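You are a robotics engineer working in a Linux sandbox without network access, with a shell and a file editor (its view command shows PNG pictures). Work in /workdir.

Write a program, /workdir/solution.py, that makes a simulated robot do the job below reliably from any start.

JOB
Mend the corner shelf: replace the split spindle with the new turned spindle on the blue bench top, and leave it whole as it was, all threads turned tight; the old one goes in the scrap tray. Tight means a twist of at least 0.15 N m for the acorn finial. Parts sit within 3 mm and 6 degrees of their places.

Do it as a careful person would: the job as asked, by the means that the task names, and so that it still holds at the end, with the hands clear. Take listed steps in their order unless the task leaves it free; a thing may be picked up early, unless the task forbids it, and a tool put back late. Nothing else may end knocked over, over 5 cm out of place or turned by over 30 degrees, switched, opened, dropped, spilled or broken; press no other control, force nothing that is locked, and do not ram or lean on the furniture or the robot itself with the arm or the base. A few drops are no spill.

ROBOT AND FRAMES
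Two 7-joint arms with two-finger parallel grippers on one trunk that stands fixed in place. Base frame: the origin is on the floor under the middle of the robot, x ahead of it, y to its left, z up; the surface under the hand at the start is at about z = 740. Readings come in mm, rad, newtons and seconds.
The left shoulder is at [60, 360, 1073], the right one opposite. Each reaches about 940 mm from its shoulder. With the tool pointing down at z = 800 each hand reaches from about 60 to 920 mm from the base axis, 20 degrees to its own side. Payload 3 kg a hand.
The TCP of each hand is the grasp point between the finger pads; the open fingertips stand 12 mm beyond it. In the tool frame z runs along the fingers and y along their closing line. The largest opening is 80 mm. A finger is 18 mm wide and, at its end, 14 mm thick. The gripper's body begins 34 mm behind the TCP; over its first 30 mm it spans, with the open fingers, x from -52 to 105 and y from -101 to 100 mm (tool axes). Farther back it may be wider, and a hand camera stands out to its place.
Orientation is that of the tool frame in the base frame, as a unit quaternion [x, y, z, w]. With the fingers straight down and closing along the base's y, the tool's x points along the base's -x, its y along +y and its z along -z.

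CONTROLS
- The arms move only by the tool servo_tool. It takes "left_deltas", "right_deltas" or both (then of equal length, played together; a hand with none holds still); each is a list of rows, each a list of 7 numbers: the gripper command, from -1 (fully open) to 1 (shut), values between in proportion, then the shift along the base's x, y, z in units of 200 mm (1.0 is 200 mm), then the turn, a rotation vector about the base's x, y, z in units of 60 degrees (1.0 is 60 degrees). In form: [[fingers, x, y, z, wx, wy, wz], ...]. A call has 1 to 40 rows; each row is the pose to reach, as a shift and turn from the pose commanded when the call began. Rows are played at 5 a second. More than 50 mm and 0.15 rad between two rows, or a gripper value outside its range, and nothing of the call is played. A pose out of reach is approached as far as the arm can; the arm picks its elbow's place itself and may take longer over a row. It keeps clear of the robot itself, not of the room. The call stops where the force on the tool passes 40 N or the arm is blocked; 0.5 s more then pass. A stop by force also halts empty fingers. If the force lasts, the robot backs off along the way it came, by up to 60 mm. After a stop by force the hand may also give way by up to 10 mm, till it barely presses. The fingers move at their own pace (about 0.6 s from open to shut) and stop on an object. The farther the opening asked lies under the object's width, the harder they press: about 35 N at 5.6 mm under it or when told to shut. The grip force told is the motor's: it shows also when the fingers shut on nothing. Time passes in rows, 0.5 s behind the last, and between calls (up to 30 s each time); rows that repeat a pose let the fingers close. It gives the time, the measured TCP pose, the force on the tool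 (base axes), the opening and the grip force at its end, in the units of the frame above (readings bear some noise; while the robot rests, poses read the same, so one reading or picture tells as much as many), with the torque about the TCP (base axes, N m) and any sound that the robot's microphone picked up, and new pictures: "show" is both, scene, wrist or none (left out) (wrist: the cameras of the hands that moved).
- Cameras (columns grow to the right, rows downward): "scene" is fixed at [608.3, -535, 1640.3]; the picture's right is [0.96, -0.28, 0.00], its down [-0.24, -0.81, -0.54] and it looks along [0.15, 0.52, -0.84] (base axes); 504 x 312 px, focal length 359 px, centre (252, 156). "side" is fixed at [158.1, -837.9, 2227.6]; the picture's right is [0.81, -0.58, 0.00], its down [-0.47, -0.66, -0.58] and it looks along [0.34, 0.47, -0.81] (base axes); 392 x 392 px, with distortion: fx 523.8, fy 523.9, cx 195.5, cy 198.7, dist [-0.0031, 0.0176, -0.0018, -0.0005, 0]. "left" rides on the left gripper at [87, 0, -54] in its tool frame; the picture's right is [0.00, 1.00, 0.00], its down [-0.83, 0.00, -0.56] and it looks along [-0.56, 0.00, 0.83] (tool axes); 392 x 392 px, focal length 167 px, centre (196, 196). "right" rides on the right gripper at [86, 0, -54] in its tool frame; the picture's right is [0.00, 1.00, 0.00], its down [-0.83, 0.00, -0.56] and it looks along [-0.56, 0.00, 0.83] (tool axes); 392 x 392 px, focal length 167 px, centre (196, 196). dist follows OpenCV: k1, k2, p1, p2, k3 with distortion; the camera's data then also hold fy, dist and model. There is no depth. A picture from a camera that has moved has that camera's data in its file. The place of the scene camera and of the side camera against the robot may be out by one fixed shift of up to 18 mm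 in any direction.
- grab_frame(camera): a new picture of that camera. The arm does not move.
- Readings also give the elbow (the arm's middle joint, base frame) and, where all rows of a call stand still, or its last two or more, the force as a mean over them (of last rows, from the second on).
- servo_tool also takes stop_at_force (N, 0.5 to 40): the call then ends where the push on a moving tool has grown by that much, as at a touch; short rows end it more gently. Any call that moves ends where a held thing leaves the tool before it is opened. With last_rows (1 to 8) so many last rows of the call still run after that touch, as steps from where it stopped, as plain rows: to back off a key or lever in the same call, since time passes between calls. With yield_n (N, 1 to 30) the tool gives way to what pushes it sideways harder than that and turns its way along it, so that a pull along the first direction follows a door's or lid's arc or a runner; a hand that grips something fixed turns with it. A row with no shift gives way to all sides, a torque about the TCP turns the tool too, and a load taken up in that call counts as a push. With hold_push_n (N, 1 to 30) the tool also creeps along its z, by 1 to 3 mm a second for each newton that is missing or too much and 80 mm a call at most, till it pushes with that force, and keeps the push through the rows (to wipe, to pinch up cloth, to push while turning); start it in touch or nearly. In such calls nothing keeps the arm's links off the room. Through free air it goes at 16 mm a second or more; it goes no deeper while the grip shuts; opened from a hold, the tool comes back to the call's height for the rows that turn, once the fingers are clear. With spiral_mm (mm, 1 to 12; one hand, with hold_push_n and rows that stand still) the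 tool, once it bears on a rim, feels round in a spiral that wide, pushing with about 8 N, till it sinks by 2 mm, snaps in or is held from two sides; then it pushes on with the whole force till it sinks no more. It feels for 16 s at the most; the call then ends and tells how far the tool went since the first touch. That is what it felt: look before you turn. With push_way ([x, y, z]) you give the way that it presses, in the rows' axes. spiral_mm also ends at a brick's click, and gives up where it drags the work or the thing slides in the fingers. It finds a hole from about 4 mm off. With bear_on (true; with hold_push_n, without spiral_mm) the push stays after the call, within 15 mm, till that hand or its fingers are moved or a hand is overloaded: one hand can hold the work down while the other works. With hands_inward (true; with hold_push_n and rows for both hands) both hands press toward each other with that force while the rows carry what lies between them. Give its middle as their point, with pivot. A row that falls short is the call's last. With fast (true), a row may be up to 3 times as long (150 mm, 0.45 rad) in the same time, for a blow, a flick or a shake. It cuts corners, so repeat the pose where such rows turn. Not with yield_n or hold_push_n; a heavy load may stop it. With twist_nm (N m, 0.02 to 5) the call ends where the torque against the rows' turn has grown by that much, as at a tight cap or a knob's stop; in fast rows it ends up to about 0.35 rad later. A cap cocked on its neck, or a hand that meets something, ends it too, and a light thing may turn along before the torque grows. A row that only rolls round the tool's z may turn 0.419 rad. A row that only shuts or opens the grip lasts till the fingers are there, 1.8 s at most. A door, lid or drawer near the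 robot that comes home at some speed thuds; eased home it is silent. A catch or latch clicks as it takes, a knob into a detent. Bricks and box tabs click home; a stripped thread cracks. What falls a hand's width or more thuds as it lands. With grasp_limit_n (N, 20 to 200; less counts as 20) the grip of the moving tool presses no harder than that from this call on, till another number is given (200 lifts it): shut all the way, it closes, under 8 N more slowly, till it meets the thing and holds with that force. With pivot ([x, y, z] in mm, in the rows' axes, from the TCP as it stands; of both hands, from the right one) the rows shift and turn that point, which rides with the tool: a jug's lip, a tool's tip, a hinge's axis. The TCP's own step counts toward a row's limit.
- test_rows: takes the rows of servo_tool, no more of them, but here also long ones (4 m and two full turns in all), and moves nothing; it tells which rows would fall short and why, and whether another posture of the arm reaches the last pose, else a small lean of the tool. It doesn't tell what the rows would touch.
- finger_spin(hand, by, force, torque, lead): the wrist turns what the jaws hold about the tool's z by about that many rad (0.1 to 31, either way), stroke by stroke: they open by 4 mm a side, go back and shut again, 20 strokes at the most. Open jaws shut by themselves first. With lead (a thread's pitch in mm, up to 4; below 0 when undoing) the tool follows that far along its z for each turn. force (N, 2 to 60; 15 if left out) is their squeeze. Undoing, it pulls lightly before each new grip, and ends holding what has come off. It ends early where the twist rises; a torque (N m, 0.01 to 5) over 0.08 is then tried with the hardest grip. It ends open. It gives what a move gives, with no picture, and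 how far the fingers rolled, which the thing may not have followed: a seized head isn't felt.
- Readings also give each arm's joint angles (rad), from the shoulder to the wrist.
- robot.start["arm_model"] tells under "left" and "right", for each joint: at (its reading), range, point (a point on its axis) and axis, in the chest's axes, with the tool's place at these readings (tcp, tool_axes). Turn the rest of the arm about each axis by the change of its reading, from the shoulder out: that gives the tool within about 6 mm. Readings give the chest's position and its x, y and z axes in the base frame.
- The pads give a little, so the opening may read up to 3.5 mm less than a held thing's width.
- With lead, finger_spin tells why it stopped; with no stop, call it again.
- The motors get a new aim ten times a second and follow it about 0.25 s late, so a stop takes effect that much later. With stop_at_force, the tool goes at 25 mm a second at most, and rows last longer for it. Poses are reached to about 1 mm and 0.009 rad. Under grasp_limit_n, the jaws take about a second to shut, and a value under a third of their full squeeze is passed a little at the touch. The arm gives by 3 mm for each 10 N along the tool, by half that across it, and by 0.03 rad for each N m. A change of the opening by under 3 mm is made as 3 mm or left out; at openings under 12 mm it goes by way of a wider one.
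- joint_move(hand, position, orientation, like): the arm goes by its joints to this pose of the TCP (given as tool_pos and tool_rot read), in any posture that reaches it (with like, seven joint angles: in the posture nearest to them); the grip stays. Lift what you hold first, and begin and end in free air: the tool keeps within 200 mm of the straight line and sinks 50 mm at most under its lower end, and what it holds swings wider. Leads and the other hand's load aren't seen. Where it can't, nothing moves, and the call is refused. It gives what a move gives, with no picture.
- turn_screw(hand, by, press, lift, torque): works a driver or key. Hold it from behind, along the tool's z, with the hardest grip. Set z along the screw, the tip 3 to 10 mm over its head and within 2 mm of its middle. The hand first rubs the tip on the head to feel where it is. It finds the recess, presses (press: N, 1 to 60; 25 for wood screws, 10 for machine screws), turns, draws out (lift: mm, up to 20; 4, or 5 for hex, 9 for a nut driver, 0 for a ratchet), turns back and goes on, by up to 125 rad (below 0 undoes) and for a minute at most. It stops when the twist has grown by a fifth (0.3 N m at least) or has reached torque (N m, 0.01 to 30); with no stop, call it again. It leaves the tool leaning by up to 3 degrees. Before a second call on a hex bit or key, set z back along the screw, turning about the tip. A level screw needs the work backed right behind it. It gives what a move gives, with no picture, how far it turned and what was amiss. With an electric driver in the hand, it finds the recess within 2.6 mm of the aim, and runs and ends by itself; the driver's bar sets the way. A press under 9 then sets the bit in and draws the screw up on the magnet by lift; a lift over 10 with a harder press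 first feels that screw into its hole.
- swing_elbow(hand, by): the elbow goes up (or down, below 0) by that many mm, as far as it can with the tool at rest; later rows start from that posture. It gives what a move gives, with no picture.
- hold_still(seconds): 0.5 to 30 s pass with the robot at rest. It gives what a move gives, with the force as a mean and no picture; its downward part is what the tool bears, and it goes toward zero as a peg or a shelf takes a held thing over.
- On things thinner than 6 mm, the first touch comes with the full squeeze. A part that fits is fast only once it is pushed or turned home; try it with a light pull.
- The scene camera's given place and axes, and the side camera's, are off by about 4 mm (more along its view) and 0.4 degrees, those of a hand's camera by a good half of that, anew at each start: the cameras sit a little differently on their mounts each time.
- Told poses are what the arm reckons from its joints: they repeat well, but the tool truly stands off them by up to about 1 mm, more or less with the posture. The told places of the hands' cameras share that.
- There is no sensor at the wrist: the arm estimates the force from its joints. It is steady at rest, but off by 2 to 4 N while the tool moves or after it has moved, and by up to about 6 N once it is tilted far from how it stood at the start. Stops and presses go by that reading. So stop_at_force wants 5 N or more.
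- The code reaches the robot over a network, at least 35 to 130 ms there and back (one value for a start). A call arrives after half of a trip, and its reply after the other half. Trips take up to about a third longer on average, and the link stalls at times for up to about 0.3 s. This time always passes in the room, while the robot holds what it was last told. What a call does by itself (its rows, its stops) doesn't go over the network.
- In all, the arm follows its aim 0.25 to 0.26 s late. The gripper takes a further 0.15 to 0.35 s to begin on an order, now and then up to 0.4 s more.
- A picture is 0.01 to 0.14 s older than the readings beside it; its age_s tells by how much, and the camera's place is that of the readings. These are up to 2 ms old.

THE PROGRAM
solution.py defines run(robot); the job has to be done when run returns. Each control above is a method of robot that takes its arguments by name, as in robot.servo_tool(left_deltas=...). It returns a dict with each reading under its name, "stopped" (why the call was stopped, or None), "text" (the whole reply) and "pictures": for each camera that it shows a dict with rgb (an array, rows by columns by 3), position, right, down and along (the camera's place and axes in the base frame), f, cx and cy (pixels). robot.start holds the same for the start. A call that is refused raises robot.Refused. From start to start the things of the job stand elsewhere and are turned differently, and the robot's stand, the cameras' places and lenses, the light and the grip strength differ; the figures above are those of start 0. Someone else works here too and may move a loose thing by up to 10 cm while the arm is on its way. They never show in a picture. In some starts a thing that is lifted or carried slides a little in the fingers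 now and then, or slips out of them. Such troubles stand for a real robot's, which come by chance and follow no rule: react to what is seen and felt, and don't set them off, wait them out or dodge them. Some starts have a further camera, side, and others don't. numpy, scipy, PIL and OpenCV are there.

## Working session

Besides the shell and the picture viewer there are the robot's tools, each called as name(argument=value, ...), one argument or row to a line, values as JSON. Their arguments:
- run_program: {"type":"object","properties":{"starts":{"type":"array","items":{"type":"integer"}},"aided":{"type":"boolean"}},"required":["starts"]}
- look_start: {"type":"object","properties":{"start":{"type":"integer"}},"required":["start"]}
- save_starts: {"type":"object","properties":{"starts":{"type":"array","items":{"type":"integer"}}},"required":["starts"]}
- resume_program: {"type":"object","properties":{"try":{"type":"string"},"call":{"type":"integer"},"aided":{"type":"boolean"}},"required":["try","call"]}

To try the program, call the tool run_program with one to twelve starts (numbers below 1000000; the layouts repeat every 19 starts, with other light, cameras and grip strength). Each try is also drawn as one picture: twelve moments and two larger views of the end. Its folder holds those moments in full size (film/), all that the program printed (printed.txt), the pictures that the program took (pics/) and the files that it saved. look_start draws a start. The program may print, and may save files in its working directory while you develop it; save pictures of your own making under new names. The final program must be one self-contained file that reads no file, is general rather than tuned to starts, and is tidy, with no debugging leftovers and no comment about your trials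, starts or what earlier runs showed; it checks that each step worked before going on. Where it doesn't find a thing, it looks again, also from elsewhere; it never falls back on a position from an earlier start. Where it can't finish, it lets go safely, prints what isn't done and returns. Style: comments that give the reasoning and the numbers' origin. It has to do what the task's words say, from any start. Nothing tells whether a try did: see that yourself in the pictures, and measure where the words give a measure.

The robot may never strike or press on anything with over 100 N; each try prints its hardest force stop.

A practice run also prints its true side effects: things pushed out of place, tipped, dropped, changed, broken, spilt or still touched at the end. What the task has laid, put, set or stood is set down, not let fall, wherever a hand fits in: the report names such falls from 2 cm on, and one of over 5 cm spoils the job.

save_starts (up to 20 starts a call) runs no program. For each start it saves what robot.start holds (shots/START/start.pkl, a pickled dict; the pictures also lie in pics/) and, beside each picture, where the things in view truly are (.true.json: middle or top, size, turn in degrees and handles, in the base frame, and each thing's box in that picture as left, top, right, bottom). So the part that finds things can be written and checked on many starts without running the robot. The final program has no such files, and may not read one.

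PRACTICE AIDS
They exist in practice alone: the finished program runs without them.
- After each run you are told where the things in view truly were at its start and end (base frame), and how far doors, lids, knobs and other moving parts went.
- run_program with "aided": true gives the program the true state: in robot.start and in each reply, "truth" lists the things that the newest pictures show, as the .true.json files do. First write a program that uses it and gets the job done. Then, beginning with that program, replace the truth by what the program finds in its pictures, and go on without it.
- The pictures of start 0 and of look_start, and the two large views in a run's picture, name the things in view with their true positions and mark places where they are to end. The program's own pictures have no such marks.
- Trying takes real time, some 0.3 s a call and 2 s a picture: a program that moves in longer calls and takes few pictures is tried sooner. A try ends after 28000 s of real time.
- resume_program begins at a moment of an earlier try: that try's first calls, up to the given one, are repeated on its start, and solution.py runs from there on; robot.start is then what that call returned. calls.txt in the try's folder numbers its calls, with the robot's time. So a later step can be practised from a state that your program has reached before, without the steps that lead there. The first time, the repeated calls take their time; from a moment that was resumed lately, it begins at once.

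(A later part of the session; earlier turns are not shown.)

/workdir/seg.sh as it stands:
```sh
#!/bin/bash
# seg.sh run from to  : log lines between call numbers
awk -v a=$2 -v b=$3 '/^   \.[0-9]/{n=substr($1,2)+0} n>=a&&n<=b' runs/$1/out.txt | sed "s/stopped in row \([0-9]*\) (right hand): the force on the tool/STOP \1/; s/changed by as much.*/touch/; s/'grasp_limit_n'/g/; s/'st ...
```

```bash
cd /workdir && grep -n "^STEP\|^PRINT" runs/026_start0/out.txt; grep -n "^STEP\|^PRINT" runs/026_start3/out.txt
```

```text
1:STEP 1 call 0 real 0: find the shelf, the new spindle and the tray
17:STEP 2 call 16 real 23: tell which spindle is split
56:STEP 3 call 42 real 75: take off the first finial
89:STEP 4 call 71 real 180: take off the corner finial
127:STEP 5 call 100 real 273: take off the third finial
162:STEP 6 call 131 real 367: take off the upper rail
185:STEP 7 call 150 real 399: take off the lower rail
224:STEP 8 call 170 real 435: put the split spindle in the tray
262:STEP 9 call 197 real 466: fit the new spindle
277:PRINT Trying to fit the new spindle: the new spindle slipped out of the fingers
334:STEP 10 call 246 real 534: fit the lower rail
380:STEP 11 call 273 real 577: fit the upper rail
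443:PRINT Trying to fit the upper rail: the upper rail doesn't sit down on its posts
489:STEP 12 call 344 real 744: fit the first finial
532:STEP 13 call 382 real 874: fit the corner finial
573:STEP 14 call 416 real 1011: fit the third finial
614:PRINT Trying to fit the third finial: the third finial isn't on its stud
758:PRINT Trying to fit the third finial: the third finial isn't on its stud
774:PRINT Trying to fit the third finial: the hand has no room or reach for that
781:PRINT Trying to fit the third finial: the hand has no room or reach for that
788:PRINT Trying to fit the third finial: the hand has no room or reach for that
795:PRINT Trying to fit the third finial: the hand has no room or reach for that
796:STEP 15 call 610 real 1403: put down what the hand holds
797:STEP 16 call 610 real 1403: clear the hand away
801:PRINT Not done: fit the third finial
1:STEP 1 call 0 real 0: find the shelf, the new spindle and the tray
32:STEP 2 call 31 real 39: tell which spindle is split
52:STEP 3 call 41 real 55: take off the first finial
84:STEP 4 call 69 real 156: take off the corner finial
120:STEP 5 call 101 real 261: take off the third finial
156:STEP 6 call 133 real 362: take off the upper rail
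179:STEP 7 call 152 real 393: take off the lower rail
203:STEP 8 call 172 real 429: put the split spindle in the tray
239:STEP 9 call 197 real 457: fit the new spindle
273:STEP 10 call 220 real 485: fit the lower rail
304:STEP 11 call 247 real 530: fit the upper rail
332:STEP 12 call 271 real 570: fit the first finial
372:STEP 13 call 306 real 703: fit the corner finial
418:STEP 14 call 345 real 839: fit the third finial
461:STEP 15 call 381 real 989: look the shelf over
480:STEP 16 call 391 real 1002: leave the shelf where it stood
481:STEP 17 call 391 real 1002: put down what the hand holds
482:STEP 18 call 391 real 1002: clear the hand away
486:PRINT The shelf is mended.
```

View /workdir/runs/026_start0/film.png

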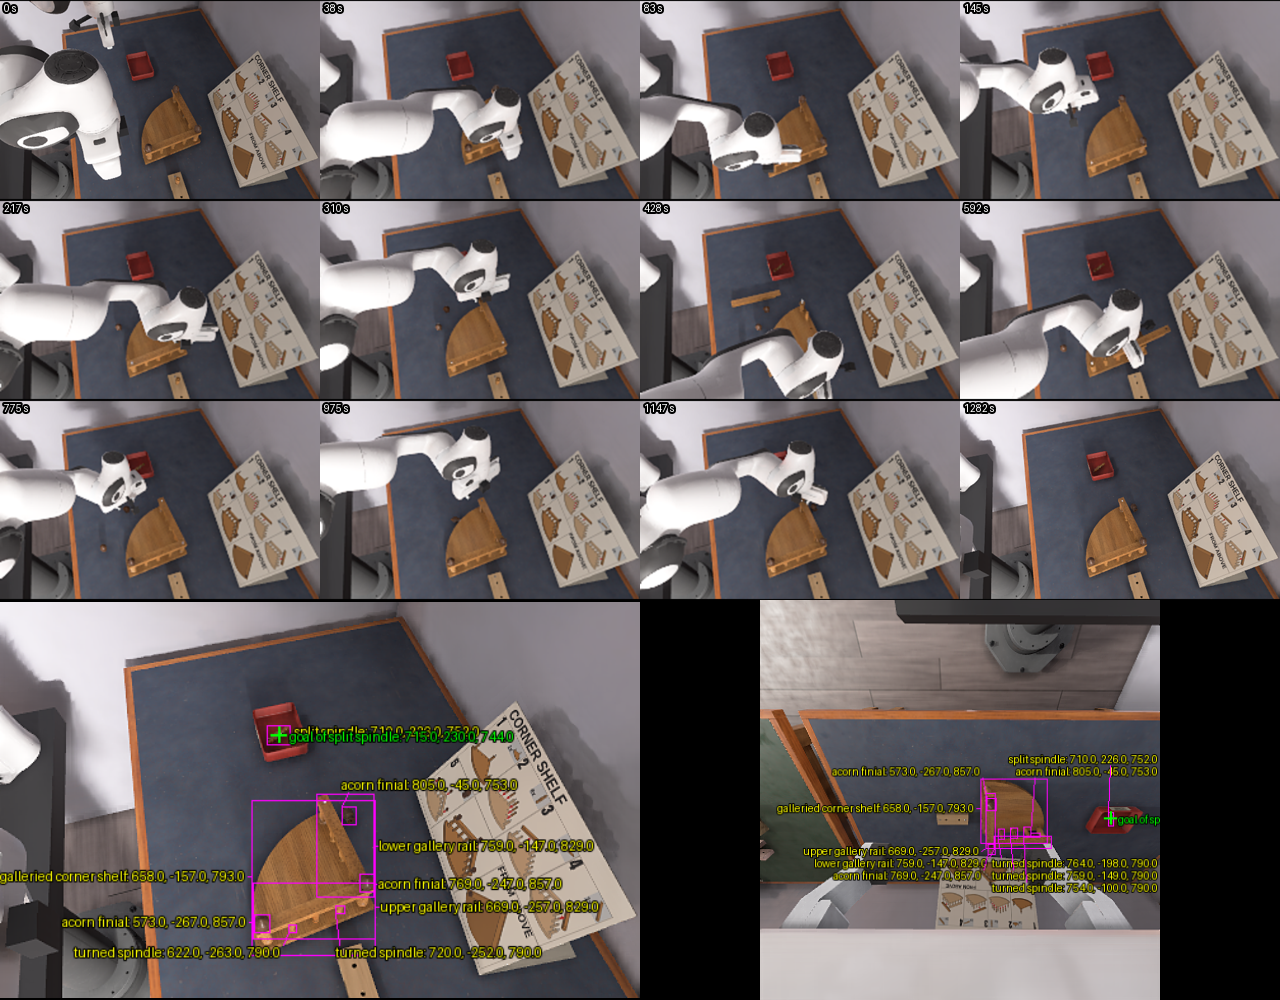

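```bash
cd /workdir && ./seg.sh 026_start0 416 612 200
```

```text
 .417 876s r 3 [769.0, -247.2, 900.2] q3 0.211 q7 -0.895 F [-0.5, -2.0, 0.1] w 47.3 0.0 
 .418 879s r 10 [475.1, -150.4, 900.2] q3 0.407 q7 -0.892 F [1.2, -1.6, -1.1] w 47.3 0.0 
 fit@419 acorn 0.97 [ 475.4 -149.7 740.02 54.94] err (([0.39, 0.33, 0.02]), 'tilt', 0.1, 0) 
 .420 881s r 5 [475.1, -149.0, 807.1] q3 0.307 q7 -0.731 F [0.4, -1.0, 0.1] w 47.3 0.1 
 fit@421 acorn 0.93 [ 475.43 -149.37 740.02 52.94] err (([0.42, 0.66, 0.02]), 'tilt', 0.1, 0) 
 .422 882s r 1 [475.1, -149.0, 807.3] q3 0.307 q7 -0.731 F [0.3, -1.0, 0.0] w 47.3 0.0 {g: 200} 
 .423 884s r 10 [475.7, -148.7, 759.7] q3 0.209 q7 -0.656 F [0.9, -1.4, 1.1] w 47.3 0.1 {saf: 6} 
 .424 885s r 2 [475.1, -150.0, 759.9] q3 0.209 q7 -0.658 F [1.0, -0.9, 1.0] w 47.3 0.1 
 .425 886s r 2 [475.5, -149.0, 758.7] q3 0.208 q7 -0.656 F [0.3, -0.9, 0.8] w 47.3 0.1 
 .426 887s r 2 [475.5, -149.4, 759.8] q3 0.209 q7 -0.658 F [0.5, -1.0, 0.9] w 47.3 0.0 
 .427 889s r 1 [475.6, -149.8, 759.7] q3 0.197 q7 -0.644 F [0.5, -0.1, 0.6] w 24.1 35.7 {g: 200} 
 .428 890s r 4 [475.5, -149.4, 771.2] q3 0.222 q7 -0.66 F [0.9, -1.4, -0.3] w 24.1 35.5 
 inhand@429 acorn finial [-0.3 0.6 0.2] tilt 0
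 fit@429 held acorn 1.0 [ 0.01 -0.51 19.11] err (([ 1.01, -0.43, 0.09]), 'tilt', 0.4, 0) 
 .430 892s r 4 [474.9, -149.6, 791.6] q3 0.264 q7 -0.689 F [1.4, -1.1, -0.1] w 24.1 35.2 
 .431 893s r 6 [474.9, -149.8, 907.3] q3 0.415 q7 -0.899 F [-0.1, -1.4, -2.4] w 24.1 34.8 
 .432 898s r 20 [475.4, -149.2, 906.9] q3 0.473 q7 -3.409 F [1.2, -1.2, -0.5] w 24.1 35.1 
 .433 899s r 4 [565.3, -83.8, 907.1] q3 0.442 q7 -3.253 F [0.3, -0.7, -1.3] w 24.1 35.2 
 .434 901s r 7 [764.2, -22.9, 907.8] q3 0.358 q7 -3.33 F [-0.2, -2.0, -0.2] w 24.1 34.8 
 .435 902s r 2 [747.9, -51.5, 906.8] q3 0.374 q7 -3.337 F [0.4, -1.3, 0.0] w 24.1 34.6 
 inhand@436 acorn finial [-0.3 0.4 -0.2] tilt 1
 fit@436 shelf 0.85 [ 769.46 -247.6 740. 96.94] err [-0.49 -0.62 0.98] 
 fit@436 held acorn 0.88 [-0.04 -0.13 19.95] err (([-0.25, 0.55, -1.15]), 'tilt', 0.3, 1) 
 .437 904s r 3 [745.7, -51.6, 879.8] q3 0.367 q7 -3.332 F [0.4, -2.1, 0.3] w 24.1 34.9 
 inhand@438 acorn finial [-0.1 0.5 -0.2] tilt 1
 fit@438 shelf 0.84 [ 769.16 -248.57 740. 97.3 ] err [-1.15 -2.04 1.34] 
 fit@438 held acorn 0.88 [-0.15 0.05 19.6 ] err (([-0.35, 0.28, -0.8 ]), 'tilt', 0.2, 1) 
 .439 905s r 2 [744.8, -52.8, 880.1] q3 0.367 q7 -3.323 F [0.8, -2.1, 0.5] w 24.1 34.6 
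 .440 906s r 2 [743.4, -53.5, 879.1] q3 0.367 q7 -3.321 F [0.1, -2.2, 0.4] w 24.1 34.6 
 .441 907s r 2 [744.7, -52.9, 880.1] q3 0.367 q7 -3.323 F [0.0, -2.0, 0.2] w 24.1 35.2 
 .442 908s r 1 [744.8, -52.7, 880.3] q3 0.394 q7 -3.468 F [0.4, -1.7, 0.1] w 24.1 34.8 
 .443 910s r 9 [744.6, -53.1, 864.5] q3 0.389 q7 -3.463 F [-0.3, -1.8, 2.9] w 24.1 35.3 {saf: 6} 
 .444 917s r 29 [745.0, -52.8, 861.9] q3 0.403 q7 -3.466 F [0.3, -1.6, -1.0] w 36.4 0.0 {g: 20} heard: thud
 .445 926s r 29 [744.7, -53.7, 861.0] q3 0.396 q7 -3.464 F [-0.1, -2.1, -0.9] w 36.0 0.0 {g: 20} 
 .446 934s r 29 [744.7, -52.7, 860.4] q3 0.391 q7 -3.471 F [1.1, -2.4, -0.1] w 36.0 0.1 {g: 20} 
 .447 942s r 29 [744.0, -52.6, 858.9] q3 0.386 q7 -3.471 F [0.2, -1.6, -0.6] w 36.0 0.0 {g: 20} 
 .448 951s r 29 [744.3, -53.3, 858.1] q3 0.374 q7 -3.477 F [0.9, -1.6, -1.8] w 36.0 0.1 {g: 20} 
 .449 959s r 29 [743.9, -53.0, 858.0] q3 0.403 q7 -3.468 F [0.0, -1.6, -0.3] w 36.0 0.0 {g: 20} 
 .450 960s r 1 [744.2, -52.9, 857.2] q3 0.401 q7 -3.464 F [1.4, -2.7, -0.6] w 0.0 27.1 {g: 200} 
 .451 961s r 1 [744.2, -52.9, 857.1] q3 0.401 q7 -3.464 F [1.5, -2.3, -1.3] w 36.0 0.0 {g: 200} 
PRINT Trying to fit the third finial: the third finial isn't on its stud
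 .452 963s r 3 [744.1, -52.7, 900.1] q3 0.422 q7 -3.471 F [0.7, -0.1, -1.0] w 36.0 0.0 
 .453 964s r 1 [744.1, -52.6, 900.1] q3 0.422 q7 -3.471 F [0.6, -0.2, -1.0] w 79.6 0.1 {g: 200} 
 .454 966s r 5 [752.8, -48.9, 900.5] q3 0.309 q7 -3.014 F [1.2, 0.2, -0.1] w 79.6 0.2 
 .456 969s r 13 [754.7, -76.6, 900.4] q3 0.068 q7 -1.583 F [1.0, -1.2, 0.0] w 79.6 0.1 
 .458 972s r 13 [720.9, -64.3, 899.2] q3 -0.216 q7 -0.094 F [1.5, -1.1, -0.5] w 79.6 0.0 
 .460 975s r 13 [734.3, -29.7, 900.0] q3 -0.471 q7 1.419 F [-0.4, -0.6, -0.4] w 79.6 0.1 
 fit@455 shelf 0.94 [ 770.08 -246.85 740. 96.13] err [0.78 0.81 0.29] 
 hunt@455 third finial 0.71 [639.51 -63.08 764.63 56.72] err (([-1.18, -0.69, -0.8 ]), 'tilt', 130.8, 90) 7s
 .462 984s r 5 [613.7, -36.4, 899.7] q3 -0.525 q7 1.382 F [-0.3, 0.0, -1.1] w 79.6 0.1 
 .464 987s r 13 [603.5, -70.0, 900.2] q3 -0.248 q7 -0.093 F [0.5, -0.2, 0.0] w 79.6 0.0 
 .466 990s r 13 [637.9, -81.1, 900.0] q3 0.009 q7 -1.609 F [-1.5, -1.3, 0.7] w 79.6 0.0 
 .468 994s r 13 [648.1, -46.6, 899.7] q3 0.281 q7 -3.023 F [-0.4, -3.0, 0.8] w 79.6 0.2 
 fit@463 shelf 0.94 [ 769.56 -246.77 740. 95.98] err [0.42 1.09 0.14] 
 hunt@463 third finial 0.72 [642.47 -64.21 763.13 48.68] err (([ 0.25, -0.41, 0.35]), 'tilt', 121.0, 90) 7s
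 .470 1005s r 10 [627.3, -59.1, 900.1] q3 0.073 q7 -1.915 F [0.6, -1.4, 0.7] w 79.6 0.0 
 fit@471 acorn 0.81 [641.39 -64.8 763.13 46.55] err (([-0.6 , -0.44, 0.35]), 'tilt', 121.0, 90) 
 .472 1008s r 5 [626.6, -58.0, 803.7] q3 0.04 q7 -1.873 F [-0.9, -1.6, 1.2] w 79.6 0.1 
 fit@473 acorn 0.78 [640.33 -63.77 763.13 46.01] err (([-1.6 , 0.73, 0.35]), 'tilt', 121.0, 90) 
 .474 1009s r 1 [626.4, -57.8, 803.8] q3 0.04 q7 -1.873 F [-0.9, -1.7, 0.9] w 46.6 0.0 {g: 200} 
 .475 1012s r 10 [626.6, -57.6, 755.9] q3 0.042 q7 -1.864 F [-0.7, 0.2, -0.2] w 46.6 0.1 {saf: 6} 
 .476 1013s r 2 [625.8, -57.8, 754.5] q3 0.04 q7 -1.855 F [0.1, 0.1, 0.6] w 46.6 0.0 
 .477 1014s r 2 [624.6, -57.2, 755.5] q3 0.04 q7 -1.854 F [0.9, -0.1, 0.9] w 46.6 0.0 
 .478 1015s r 2 [625.6, -57.5, 755.6] q3 0.044 q7 -1.854 F [0.4, -0.1, 1.2] w 46.6 0.1 
 .479 1016s r 1 [625.6, -57.4, 755.6] q3 0.045 q7 -1.857 F [0.7, -0.9, 1.3] w 25.8 34.7 {g: 200} 
 .480 1018s r 4 [625.3, -57.3, 767.5] q3 0.049 q7 -1.857 F [-0.1, -0.8, -1.2] w 25.8 34.8 
 inhand@481 acorn finial [2.4 0.1 2.5] tilt 88
 fit@481 held acorn 0.5 [ 19.59 -0.16 -10.3 ] err (([ 1.02, -0.67, 2.52]), 'tilt', 122.4, 88) 
 fit@481 held acorn 0.72 [ 20.1 -0.69 -10.03] err (([ 1.72, -0.59, 2.33]), 'tilt', 122.2, 88) 
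 fit@481 held acorn 0.71 [19.57 -0.66 -9.6 ] err (([ 1.31, -0.25, 1.9 ]), 'tilt', 122.2, 88) 
 fit@481 held acorn 0.69 [19.3 -0.58 -9.38] err (([ 1.08, -0.14, 1.64]), 'tilt', 122.3, 88) 
 fit@481 held acorn 0.69 [19.58 -0.6 -9.62] err (([ 1.3 , -0.33, 1.86]), 'tilt', 122.4, 88) 
 fit@481 held acorn 0.44 [10.89 4.47 -5.13] err (([-8.46, 1.96, -2.69]), 'tilt', 122.7, 88) 
 .482 1019s r 4 [625.5, -57.3, 787.5] q3 0.054 q7 -1.855 F [1.7, -2.1, -0.4] w 25.8 34.6 
 .483 1021s r 6 [625.4, -57.0, 902.4] q3 0.051 q7 -1.873 F [-0.3, -1.0, -0.9] w 25.8 35.3 
 .484 1023s r 5 [500.3, -50.2, 903.6] q3 0.108 q7 -1.745 F [0.0, -0.8, -0.8] w 25.8 34.6 
 .485 1026s r 11 [499.9, -50.6, 903.2] q3 0.234 q7 -1.705 F [-0.8, -2.7, -0.7] w 25.8 35.0 
 inhand@486 acorn finial [ 1.8 -0.1 2.7] tilt 64
 fit@486 held acorn 0.76 [19.99 -0.02 -9.88] err (([-0.1 , -3.02, 1.2 ]), 'tilt', 96.5, 64) 
 fit@486 held acorn 0.73 [ 21.42 -0.29 -10.86] err (([ 0.16, -4.74, 1.4 ]), 'tilt', 96.7, 64) 
 fit@486 held acorn 0.69 [ 20.83 -0.13 -10.43] err (([-0. , -4.02, 1.32]), 'tilt', 96.5, 64) 
 fit@486 held acorn 0.75 [ 20.13 0.02 -10.03] err (([-0.15, -3.22, 1.25]), 'tilt', 96.6, 64) 
 fit@486 held acorn 0.72 [19.77 0.06 -9.74] err (([-0.19, -2.76, 1.19]), 'tilt', 96.4, 64) 
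 fit@486 held acorn 0.69 [19.46 0.13 -9.5 ] err (([-0.25, -2.37, 1.14]), 'tilt', 96.3, 64) 
 .487 1029s r 8 [499.9, -49.9, 766.6] q3 0.361 q7 -2.299 F [0.4, -2.8, 0.1] w 25.8 35.0 
 .488 1030s r 7 [499.5, -49.9, 761.4] q3 0.367 q7 -2.313 F [-1.0, -1.7, 0.8] w 25.8 34.2 {saf: 6} STOP 6 touch
 .489 1031s r 4 [499.6, -49.5, 760.9] q3 0.367 q7 -2.314 F [-0.6, -1.7, 0.1] w 25.8 34.4 {saf: 6} STOP 3 touch
 .490 1033s r 1 [499.6, -49.5, 760.9] q3 0.367 q7 -2.314 F [-0.5, -1.8, 0.2] w 47.9 0.0 {g: 200} 
 .491 1035s r 7 [499.7, -49.6, 900.2] q3 0.298 q7 -1.901 F [0.2, -2.4, 0.8] w 47.9 0.0 
 .492 1038s r 12 [500.1, -52.3, 896.5] q3 -0.051 q7 -0.541 F [1.2, 1.6, -2.0] w 47.9 0.1 
 fit@493 acorn 1.0 [504.04 -62.55 753.03 24.86] err (([-0.53, 0.27, -0.3 ]), 'tilt', 91.0, 90) 
 .494 1039s r 4 [497.4, -45.4, 895.9] q3 -0.026 q7 -0.665 F [2.8, 0.4, -1.5] w 47.9 0.0 
 fit@495 acorn 0.98 [504.34 -62.79 753.03 25.81] err (([-0.53, -0.08, -0.3 ]), 'tilt', 91.0, 90) 
 .496 1041s r 5 [497.4, -45.0, 805.3] q3 -0.061 q7 -0.574 F [0.8, 0.7, -0.4] w 47.9 0.1 
 fit@497 acorn 0.98 [504.35 -62.51 753.03 26.14] err (([-0.63, 0.16, -0.3 ]), 'tilt', 91.0, 90) 
 .498 1042s r 1 [497.3, -44.9, 805.4] q3 -0.061 q7 -0.574 F [0.7, 0.8, -0.4] w 47.9 0.0 {g: 200} 
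 .499 1044s r 10 [497.8, -44.2, 757.7] q3 -0.065 q7 -0.529 F [1.8, 0.1, -0.6] w 47.9 0.1 {saf: 6} 
 .500 1045s r 2 [497.2, -45.3, 757.8] q3 -0.065 q7 -0.529 F [1.4, 0.5, -1.0] w 47.9 0.0 
 .501 1046s r 2 [497.4, -45.4, 756.9] q3 -0.065 q7 -0.532 F [1.4, 0.2, -0.8] w 47.9 0.0 
 .502 1047s r 2 [497.4, -44.2, 758.1] q3 -0.065 q7 -0.534 F [0.7, -0.1, -1.3] w 47.9 0.1 
 .503 1049s r 1 [497.2, -44.3, 757.8] q3 -0.065 q7 -0.531 F [0.6, 0.4, -1.4] w 24.1 34.5 {g: 200} 
 .504 1050s r 4 [497.0, -44.8, 769.8] q3 -0.063 q7 -0.541 F [0.0, 0.9, -3.1] w 24.1 35.4 
 inhand@505 acorn finial [-3.1 -0.9 3.7] tilt 90
 fit@505 held acorn 1.0 [ 9.18 -0.46 17.45] err (([-0.55, 0.35, -0.59]), 'tilt', 90.6, 90) 
 .506 1052s r 4 [497.3, -44.3, 789.8] q3 -0.058 q7 -0.56 F [1.8, 0.5, -0.8] w 24.1 35.1 
 .507 1054s r 6 [496.7, -44.1, 906.1] q3 -0.037 q7 -0.681 F [0.8, 0.3, -1.4] w 24.1 34.3 
 .508 1057s r 14 [497.7, -44.1, 909.9] q3 0.307 q7 -1.854 F [-0.3, -2.3, 0.2] w 24.1 34.9 
 .509 1058s r 2 [525.2, -25.0, 909.3] q3 0.297 q7 -1.806 F [1.0, -1.8, -1.5] w 24.1 35.6 
 inhand@510 acorn finial [-3.6 0.2 3.7] tilt 11
 fit@510 held acorn 0.91 [ 9.83 -0.47 18.12] err (([ 0.67, 0.07, -0.69]), 'tilt', 11.8, 11) 
 .511 1060s r 8 [525.0, -25.3, 774.4] q3 0.347 q7 -2.149 F [0.5, -1.2, 0.8] w 24.1 35.8 
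 .512 1062s r 7 [524.8, -25.4, 762.4] q3 0.356 q7 -2.178 F [0.4, -2.6, -0.2] w 24.1 35.3 {saf: 6} 
 .513 1064s r 1 [524.9, -25.3, 762.4] q3 0.347 q7 -2.159 F [0.8, -1.9, 0.0] w 45.9 0.0 {g: 200} 
 .514 1066s r 7 [524.4, -25.5, 899.1] q3 0.288 q7 -1.84 F [0.2, -1.7, -0.6] w 45.9 0.1 
 .515 1067s r 6 [526.1, -20.1, 900.3] q3 -0.024 q7 -0.949 F [-0.1, -2.2, 0.8] w 45.9 0.1 
 fit@516 acorn 0.76 [524.99 -28.46 742.09 179.5 ] err (([ 1.02, -0.57, 1.68]), 'tilt', 11.8, 0) 
 .517 1069s r 5 [524.6, -24.6, 808.9] q3 -0.042 q7 -0.976 F [1.0, -1.6, -0.5] w 45.9 0.1 
 fit@518 acorn 0.72 [524.55 -26.88 742.09 176.65] err (([0.78, 0.99, 1.68]), 'tilt', 11.8, 0) 
 .519 1070s r 1 [524.6, -24.6, 809.2] q3 -0.042 q7 -0.976 F [1.0, -1.7, -0.5] w 45.9 0.1 {g: 200} 
 .520 1073s r 10 [524.9, -24.4, 761.0] q3 -0.03 q7 -0.976 F [0.5, -0.4, 0.4] w 45.9 0.1 {saf: 6} 
 .521 1074s r 2 [524.3, -22.4, 761.2] q3 -0.037 q7 -0.965 F [0.7, -0.6, 0.3] w 45.9 0.0 
 .522 1075s r 2 [525.5, -23.0, 761.4] q3 -0.03 q7 -0.974 F [-0.2, -1.0, 0.1] w 45.9 0.1 
 .523 1076s r 2 [524.6, -23.8, 761.2] q3 -0.023 q7 -0.981 F [0.7, -0.5, -0.3] w 45.9 0.1 
 .524 1077s r 1 [524.6, -23.8, 761.1] q3 -0.023 q7 -0.981 F [0.7, -0.5, -0.2] w 24.1 34.1 {g: 200} 
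 .525 1078s r 4 [524.8, -23.5, 772.8] q3 -0.023 q7 -0.979 F [1.3, -0.2, -0.8] w 24.1 35.3 
 inhand@526 acorn finial [ 0.5 -0.2 1.8] tilt 0
 fit@526 held acorn 0.65 [ 3.46 0.11 20.16] err (([-0.31, 1.08, 0.22]), 'tilt', 11.7, 0) 
 fit@526 held acorn 0.68 [ 3.17 0.09 20.51] err (([-0.29, 1.22, -0.1 ]), 'tilt', 11.3, 0) 
 fit@526 held acorn 0.67 [ 3.24 0.11 20.45] err (([-0.3 , 1.18, -0.05]), 'tilt', 11.4, 0) 
 fit@526 held acorn 0.71 [ 3.34 0.15 20.33] err (([-0.35, 1.14, 0.06]), 'tilt', 11.5, 0) 
 fit@526 held acorn 0.7 [ 3.39 0.17 20.27] err (([-0.37, 1.11, 0.11]), 'tilt', 11.6, 0) 
 fit@526 held acorn 0.66 [ 3.37 0.14 20.28] err (([-0.33, 1.12, 0.1 ]), 'tilt', 11.6, 0) 
 .527 1080s r 4 [524.9, -23.5, 793.5] q3 -0.023 q7 -0.974 F [0.8, -0.5, -0.5] w 24.1 34.7 
 .528 1082s r 6 [523.8, -23.5, 910.6] q3 -0.016 q7 -0.956 F [-0.2, 0.1, -0.2] w 24.1 34.8 
 .529 1083s r 3 [551.2, -75.2, 907.9] q3 0.045 q7 -1.321 F [0.2, -1.7, -0.1] w 24.1 34.6 
 inhand@530 acorn finial [1.2 0.2 1.7] tilt 11
 fit@530 held acorn 0.62 [ 3.41 0.07 20.86] err (([ 0.12, 1.78, -0.22]), 'tilt', 0.3, 11) 
 fit@530 held acorn 0.8 [ 2.9 -0.22 21.38] err (([ 0.41, 2.1 , -0.63]), 'tilt', 0.7, 11) 
 fit@530 held acorn 0.71 [ 3.02 -0.17 21.27] err (([ 0.36, 2.02, -0.54]), 'tilt', 0.5, 11) 
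 fit@530 held acorn 0.65 [ 3.17 -0.08 21.08] err (([ 0.27, 1.92, -0.39]), 'tilt', 0.3, 11) 
 fit@530 held acorn 0.65 [ 3.25 -0.01 20.97] err (([ 0.21, 1.87, -0.29]), 'tilt', 0.3, 11) 
 fit@530 held acorn 0.68 [ 3.31 0.03 20.95] err (([ 0.16, 1.83, -0.28]), 'tilt', 0.3, 11) 
 .531 1086s r 8 [549.3, -75.1, 773.8] q3 0.072 q7 -1.442 F [0.3, -2.0, 0.0] w 24.1 34.2 
 .532 1088s r 7 [549.3, -74.5, 762.5] q3 0.08 q7 -1.449 F [0.4, -1.1, 0.7] w 24.1 35.0 {saf: 6} STOP 7 touch
 .533 1090s r 1 [549.3, -74.5, 762.4] q3 0.08 q7 -1.449 F [0.5, -1.1, 0.3] w 45.9 0.1 {g: 200} 
 .534 1092s r 7 [549.1, -74.9, 899.8] q3 0.028 q7 -1.318 F [-0.3, -2.1, -0.3] w 45.9 0.1 
 .535 1093s r 3 [549.7, -73.1, 899.9] q3 -0.058 q7 -1.065 F [0.1, -0.3, 0.0] w 45.9 0.0 
 fit@536 acorn 0.98 [549.34 -71.06 740.02 174.69] err (([ 0.34, -0.09, 0.02]), 'tilt', 0.1, 0) 
 .537 1095s r 5 [549.6, -70.7, 807.6] q3 -0.07 q7 -1.082 F [0.1, -0.5, -1.1] w 45.9 0.1 
 fit@538 acorn 1.0 [549.93 -70.98 740.02 175.04] err (([ 0.93, -0.01, 0.02]), 'tilt', 0.1, 0) 
 .539 1096s r 1 [549.6, -70.8, 807.8] q3 -0.07 q7 -1.082 F [0.1, -0.5, -1.0] w 45.9 0.0 {g: 200} 
 .540 1098s r 10 [549.5, -71.2, 759.6] q3 -0.052 q7 -1.086 F [1.8, -1.1, 2.8] w 45.9 0.0 {saf: 6} 
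 .541 1099s r 2 [549.4, -70.0, 759.2] q3 -0.054 q7 -1.079 F [0.9, -0.3, 0.9] w 45.9 0.1 
 .542 1100s r 2 [550.2, -71.4, 759.5] q3 -0.054 q7 -1.082 F [0.5, 0.2, 1.3] w 45.9 0.0 
 .543 1101s r 2 [550.2, -71.4, 759.6] q3 -0.045 q7 -1.096 F [1.0, 0.6, 0.8] w 45.9 0.0 
 .544 1103s r 1 [550.2, -71.5, 759.6] q3 -0.045 q7 -1.096 F [1.1, 0.6, 0.9] w 24.1 34.6 {g: 200} 
 .545 1104s r 4 [550.1, -71.7, 771.3] q3 -0.047 q7 -1.093 F [0.6, -1.5, 0.2] w 24.1 34.9 
 inhand@546 acorn finial [-0.7 0.1 0.3] tilt 0
 fit@546 held acorn 1.0 [-0.36 -0.55 18.88] err (([ 0.65, -0.3 , 0.43]), 'tilt', 0.1, 0) 
 .547 1106s r 4 [550.0, -71.4, 791.8] q3 -0.049 q7 -1.087 F [1.4, -0.1, -0.1] w 24.1 35.1 
 .548 1108s r 6 [549.9, -71.4, 906.6] q3 -0.051 q7 -1.063 F [-0.6, -0.7, -0.8] w 24.1 34.5 
 .549 1112s r 19 [550.1, -71.1, 907.1] q3 0.258 q7 -3.283 F [0.1, 0.0, 1.3] w 24.1 35.2 
 .550 1114s r 7 [766.7, -24.2, 906.2] q3 0.192 q7 -3.398 F [0.4, 0.1, 0.1] w 24.1 34.8 
 .551 1115s r 2 [749.3, -50.9, 907.1] q3 0.204 q7 -3.402 F [0.9, -1.2, 1.3] w 24.1 34.9 
 inhand@552 acorn finial [-1. 0.6 0.1] tilt 0
 fit@552 shelf 0.87 [ 769.34 -247.41 740. 96.88] err [-0.7 -0.69 1.04] 
 fit@552 held acorn 0.86 [-0.39 -0. 19.82] err (([ 0.01, 0.83, -0.72]), 'tilt', 0.4, 0) 
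 .553 1116s r 3 [746.5, -51.8, 879.9] q3 0.201 q7 -3.391 F [1.4, 0.1, 0.3] w 24.1 35.3 
 inhand@554 acorn finial [-0.5 -0.2 -0.1] tilt 1
 fit@554 shelf 0.83 [ 769.18 -248.05 740. 97.34] err [-1.32 -1.9 1.5 ] 
 fit@554 held acorn 0.81 [-0.44 0.03 19.23] err (([ 0.21, -0.12, -0.33]), 'tilt', 0.2, 1) 
 .555 1118s r 2 [744.1, -51.9, 879.5] q3 0.202 q7 -3.389 F [1.1, -0.8, 0.8] w 24.1 34.9 
 .556 1119s r 2 [744.1, -52.0, 879.4] q3 0.208 q7 -3.398 F [0.4, -1.1, 1.2] w 24.1 34.9 
 .557 1120s r 2 [743.8, -53.0, 879.4] q3 0.202 q7 -3.391 F [0.7, -0.7, 0.2] w 24.1 35.5 
 .558 1120s r 1 [743.7, -52.8, 879.6] q3 0.188 q7 -3.487 F [0.1, -1.1, -0.7] w 24.1 35.5 
 .559 1123s r 9 [744.8, -52.6, 864.2] q3 0.187 q7 -3.482 F [0.3, -3.5, 3.2] w 24.1 35.0 {saf: 6} 
 .560 1129s r 29 [744.7, -52.1, 861.4] q3 0.199 q7 -3.485 F [0.9, -1.7, 1.4] w 36.4 0.0 {g: 20} heard: thud
 .561 1138s r 29 [743.9, -53.3, 860.7] q3 0.183 q7 -3.499 F [-0.3, -0.5, 0.7] w 36.0 0.1 {g: 20} 
 .562 1147s r 29 [743.5, -52.0, 859.8] q3 0.201 q7 -3.48 F [0.3, -0.5, 0.2] w 36.0 0.0 {g: 20} 
 .563 1155s r 29 [744.6, -52.7, 858.3] q3 0.176 q7 -3.505 F [1.2, -0.8, -1.8] w 36.0 0.0 {g: 20} 
 .564 1164s r 29 [744.1, -52.4, 857.5] q3 0.201 q7 -3.485 F [1.2, -1.5, -0.3] w 36.0 0.1 {g: 20} 
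 .565 1173s r 29 [744.8, -53.0, 857.2] q3 0.195 q7 -3.478 F [0.4, -0.3, -0.3] w 36.0 0.0 {g: 20} 
 .566 1174s r 1 [744.5, -52.7, 857.5] q3 0.199 q7 -3.482 F [0.8, -0.4, 0.6] w 0.0 27.5 {g: 200} 
 .567 1175s r 1 [744.4, -52.8, 856.3] q3 0.199 q7 -3.482 F [0.3, -0.3, -0.8] w 36.0 0.1 {g: 200} 
PRINT Trying to fit the third finial: the third finial isn't on its stud
 .568 1176s r 3 [744.3, -52.6, 900.5] q3 0.185 q7 -3.496 F [1.4, -0.8, 1.0] w 36.0 0.0 
 .569 1178s r 1 [744.3, -52.6, 900.3] q3 0.185 q7 -3.496 F [1.3, -0.8, 0.9] w 79.9 0.0 {g: 200} 
 .570 1179s r 5 [752.5, -48.7, 900.2] q3 0.122 q7 -3.093 F [2.4, -1.4, -0.2] w 79.9 0.0 
 .572 1183s r 13 [754.9, -75.7, 900.2] q3 -0.145 q7 -1.665 F [0.7, -1.0, 0.2] w 79.9 0.1 
 .574 1186s r 13 [720.5, -63.2, 899.5] q3 -0.417 q7 -0.175 F [0.9, 0.1, 0.7] w 79.9 0.1 
 .576 1189s r 13 [733.8, -29.5, 900.2] q3 -0.641 q7 1.353 F [0.7, -0.7, -0.1] w 79.9 0.1 
 fit@571 shelf 0.96 [ 769.65 -246.55 740. 95.99] err [0.52 0.41 0.08] 
 hunt@571 third finial 0.97 [806.81 -63.01 752.68 -92.41] err (([-0.11, 0.89, -0.16]), 'tilt', 89.5, 90) 8s
 .578 1198s r 1 [733.8, -29.3, 900.3] q3 -0.641 q7 1.351 F [0.7, -0.6, -0.1] w 79.9 0.1 {g: 200} 
 .579 1200s r 2 [749.1, -42.4, 899.8] q3 -0.632 q7 1.361 F [1.1, -0.8, 1.1] w 79.9 0.1 
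 .581 1203s r 13 [759.8, -63.3, 900.0] q3 -0.398 q7 -0.159 F [0.4, -0.7, 0.4] w 79.9 0.1 
 .583 1206s r 13 [768.3, -85.3, 899.8] q3 -0.178 q7 -1.67 F [1.5, -2.2, 1.3] w 79.9 0.0 
 .585 1209s r 13 [758.8, -63.6, 900.1] q3 0.093 q7 -3.101 F [1.0, -2.0, -0.2] w 79.9 0.1 
 fit@580 shelf 0.96 [ 769.16 -246.57 740. 95.82] err [ 0.19 0.59 -0.08] 
 hunt@580 third finial 0.92 [806.7 -63.12 753.31 -83.52] err (([-0.14, 0.79, 0.3 ]), 'tilt', 90.0, 90) 7s
PRINT Trying to fit the third finial: the hand has no room or reach for that
 .587 1218s r 1 [758.8, -63.5, 900.2] q3 0.093 q7 -3.1 F [0.9, -2.0, -0.2] w 79.9 0.1 {g: 200} 
 .589 1222s r 13 [768.6, -85.8, 900.2] q3 -0.169 q7 -1.674 F [2.3, -1.8, 0.7] w 79.9 0.0 
 .591 1225s r 13 [759.5, -63.1, 899.6] q3 -0.417 q7 -0.166 F [1.5, -1.3, 0.5] w 79.9 0.0 
 .593 1228s r 13 [749.1, -41.8, 900.5] q3 -0.649 q7 1.354 F [0.3, -1.1, -0.4] w 79.9 0.1 
 fit@588 shelf 0.97 [ 769.59 -246.7 740. 95.96] err [0.49 0.29 0.06] 
 hunt@588 third finial 0.97 [806.87 -63.14 752.81 105.9 ] err (([-0.11, 0.75, 0.37]), 'tilt', 88.3, 90) 7s
PRINT Trying to fit the third finial: the hand has no room or reach for that
 .595 1237s r 1 [749.2, -41.9, 900.4] q3 -0.649 q7 1.356 F [0.3, -1.1, -0.6] w 79.9 0.1 {g: 200} 
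 .597 1240s r 13 [759.9, -63.5, 900.0] q3 -0.407 q7 -0.154 F [1.0, -0.9, -0.4] w 79.9 0.0 
 .599 1243s r 13 [767.9, -85.9, 900.2] q3 -0.178 q7 -1.676 F [0.9, -1.0, 0.6] w 79.9 0.1 
 .601 1247s r 13 [758.8, -63.1, 899.4] q3 0.089 q7 -3.103 F [0.8, -0.8, 0.7] w 79.9 0.0 
 fit@596 shelf 0.96 [ 769.65 -246.65 740. 95.92] err [0.59 0.4 0.02] 
 hunt@596 third finial 0.96 [807.06 -63.09 752.94 100.86] err (([0.07, 0.8 , 0.22]), 'tilt', 89.2, 90) 8s
PRINT Trying to fit the third finial: the hand has no room or reach for that
 .603 1257s r 1 [758.8, -63.1, 899.4] q3 0.087 q7 -3.103 F [0.8, -0.7, 0.6] w 79.9 0.1 {g: 200} 
 .605 1260s r 13 [768.7, -86.0, 900.4] q3 -0.182 q7 -1.672 F [2.1, -2.9, 0.9] w 79.9 0.1 
 .607 1263s r 13 [759.0, -63.6, 899.2] q3 -0.422 q7 -0.169 F [0.2, -1.5, -0.3] w 79.9 0.0 
 .609 1266s r 13 [750.1, -41.8, 900.2] q3 -0.648 q7 1.361 F [0.9, -2.0, 0.3] w 79.9 0.2 
 fit@604 shelf 0.96 [ 769.92 -246.5 740. 96.03] err [0.75 0.41 0.13] 
 hunt@604 third finial 0.96 [806.95 -63.06 753.15 95.81] err (([0.05, 0.84, 0.37]), 'tilt', 89.3, 90) 7s
PRINT Trying to fit the third finial: the hand has no room or reach for that
STEP 15 call 610 real 1403: put down what the hand holds
STEP 16 call 610 real 1403: clear the hand away
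 .611 1278s r 14 [539.8, -360.8, 1140.3] q3 -0.838 q7 0.237 F [0.8, -1.1, 0.7] w 79.9 0.1 
 .612 1280s r 0 [539.9, -360.1, 1139.8] q3 -0.225 q7 0.047 F [1.3, -0.6, -0.6] w 79.9 0.0 {'position': [540, np.float64(-360.0), 1140], 'orientation': [0, 1, 0, 0], 'like': [0, -0.5, 0, 2.3, 0, 1.2, 0
```

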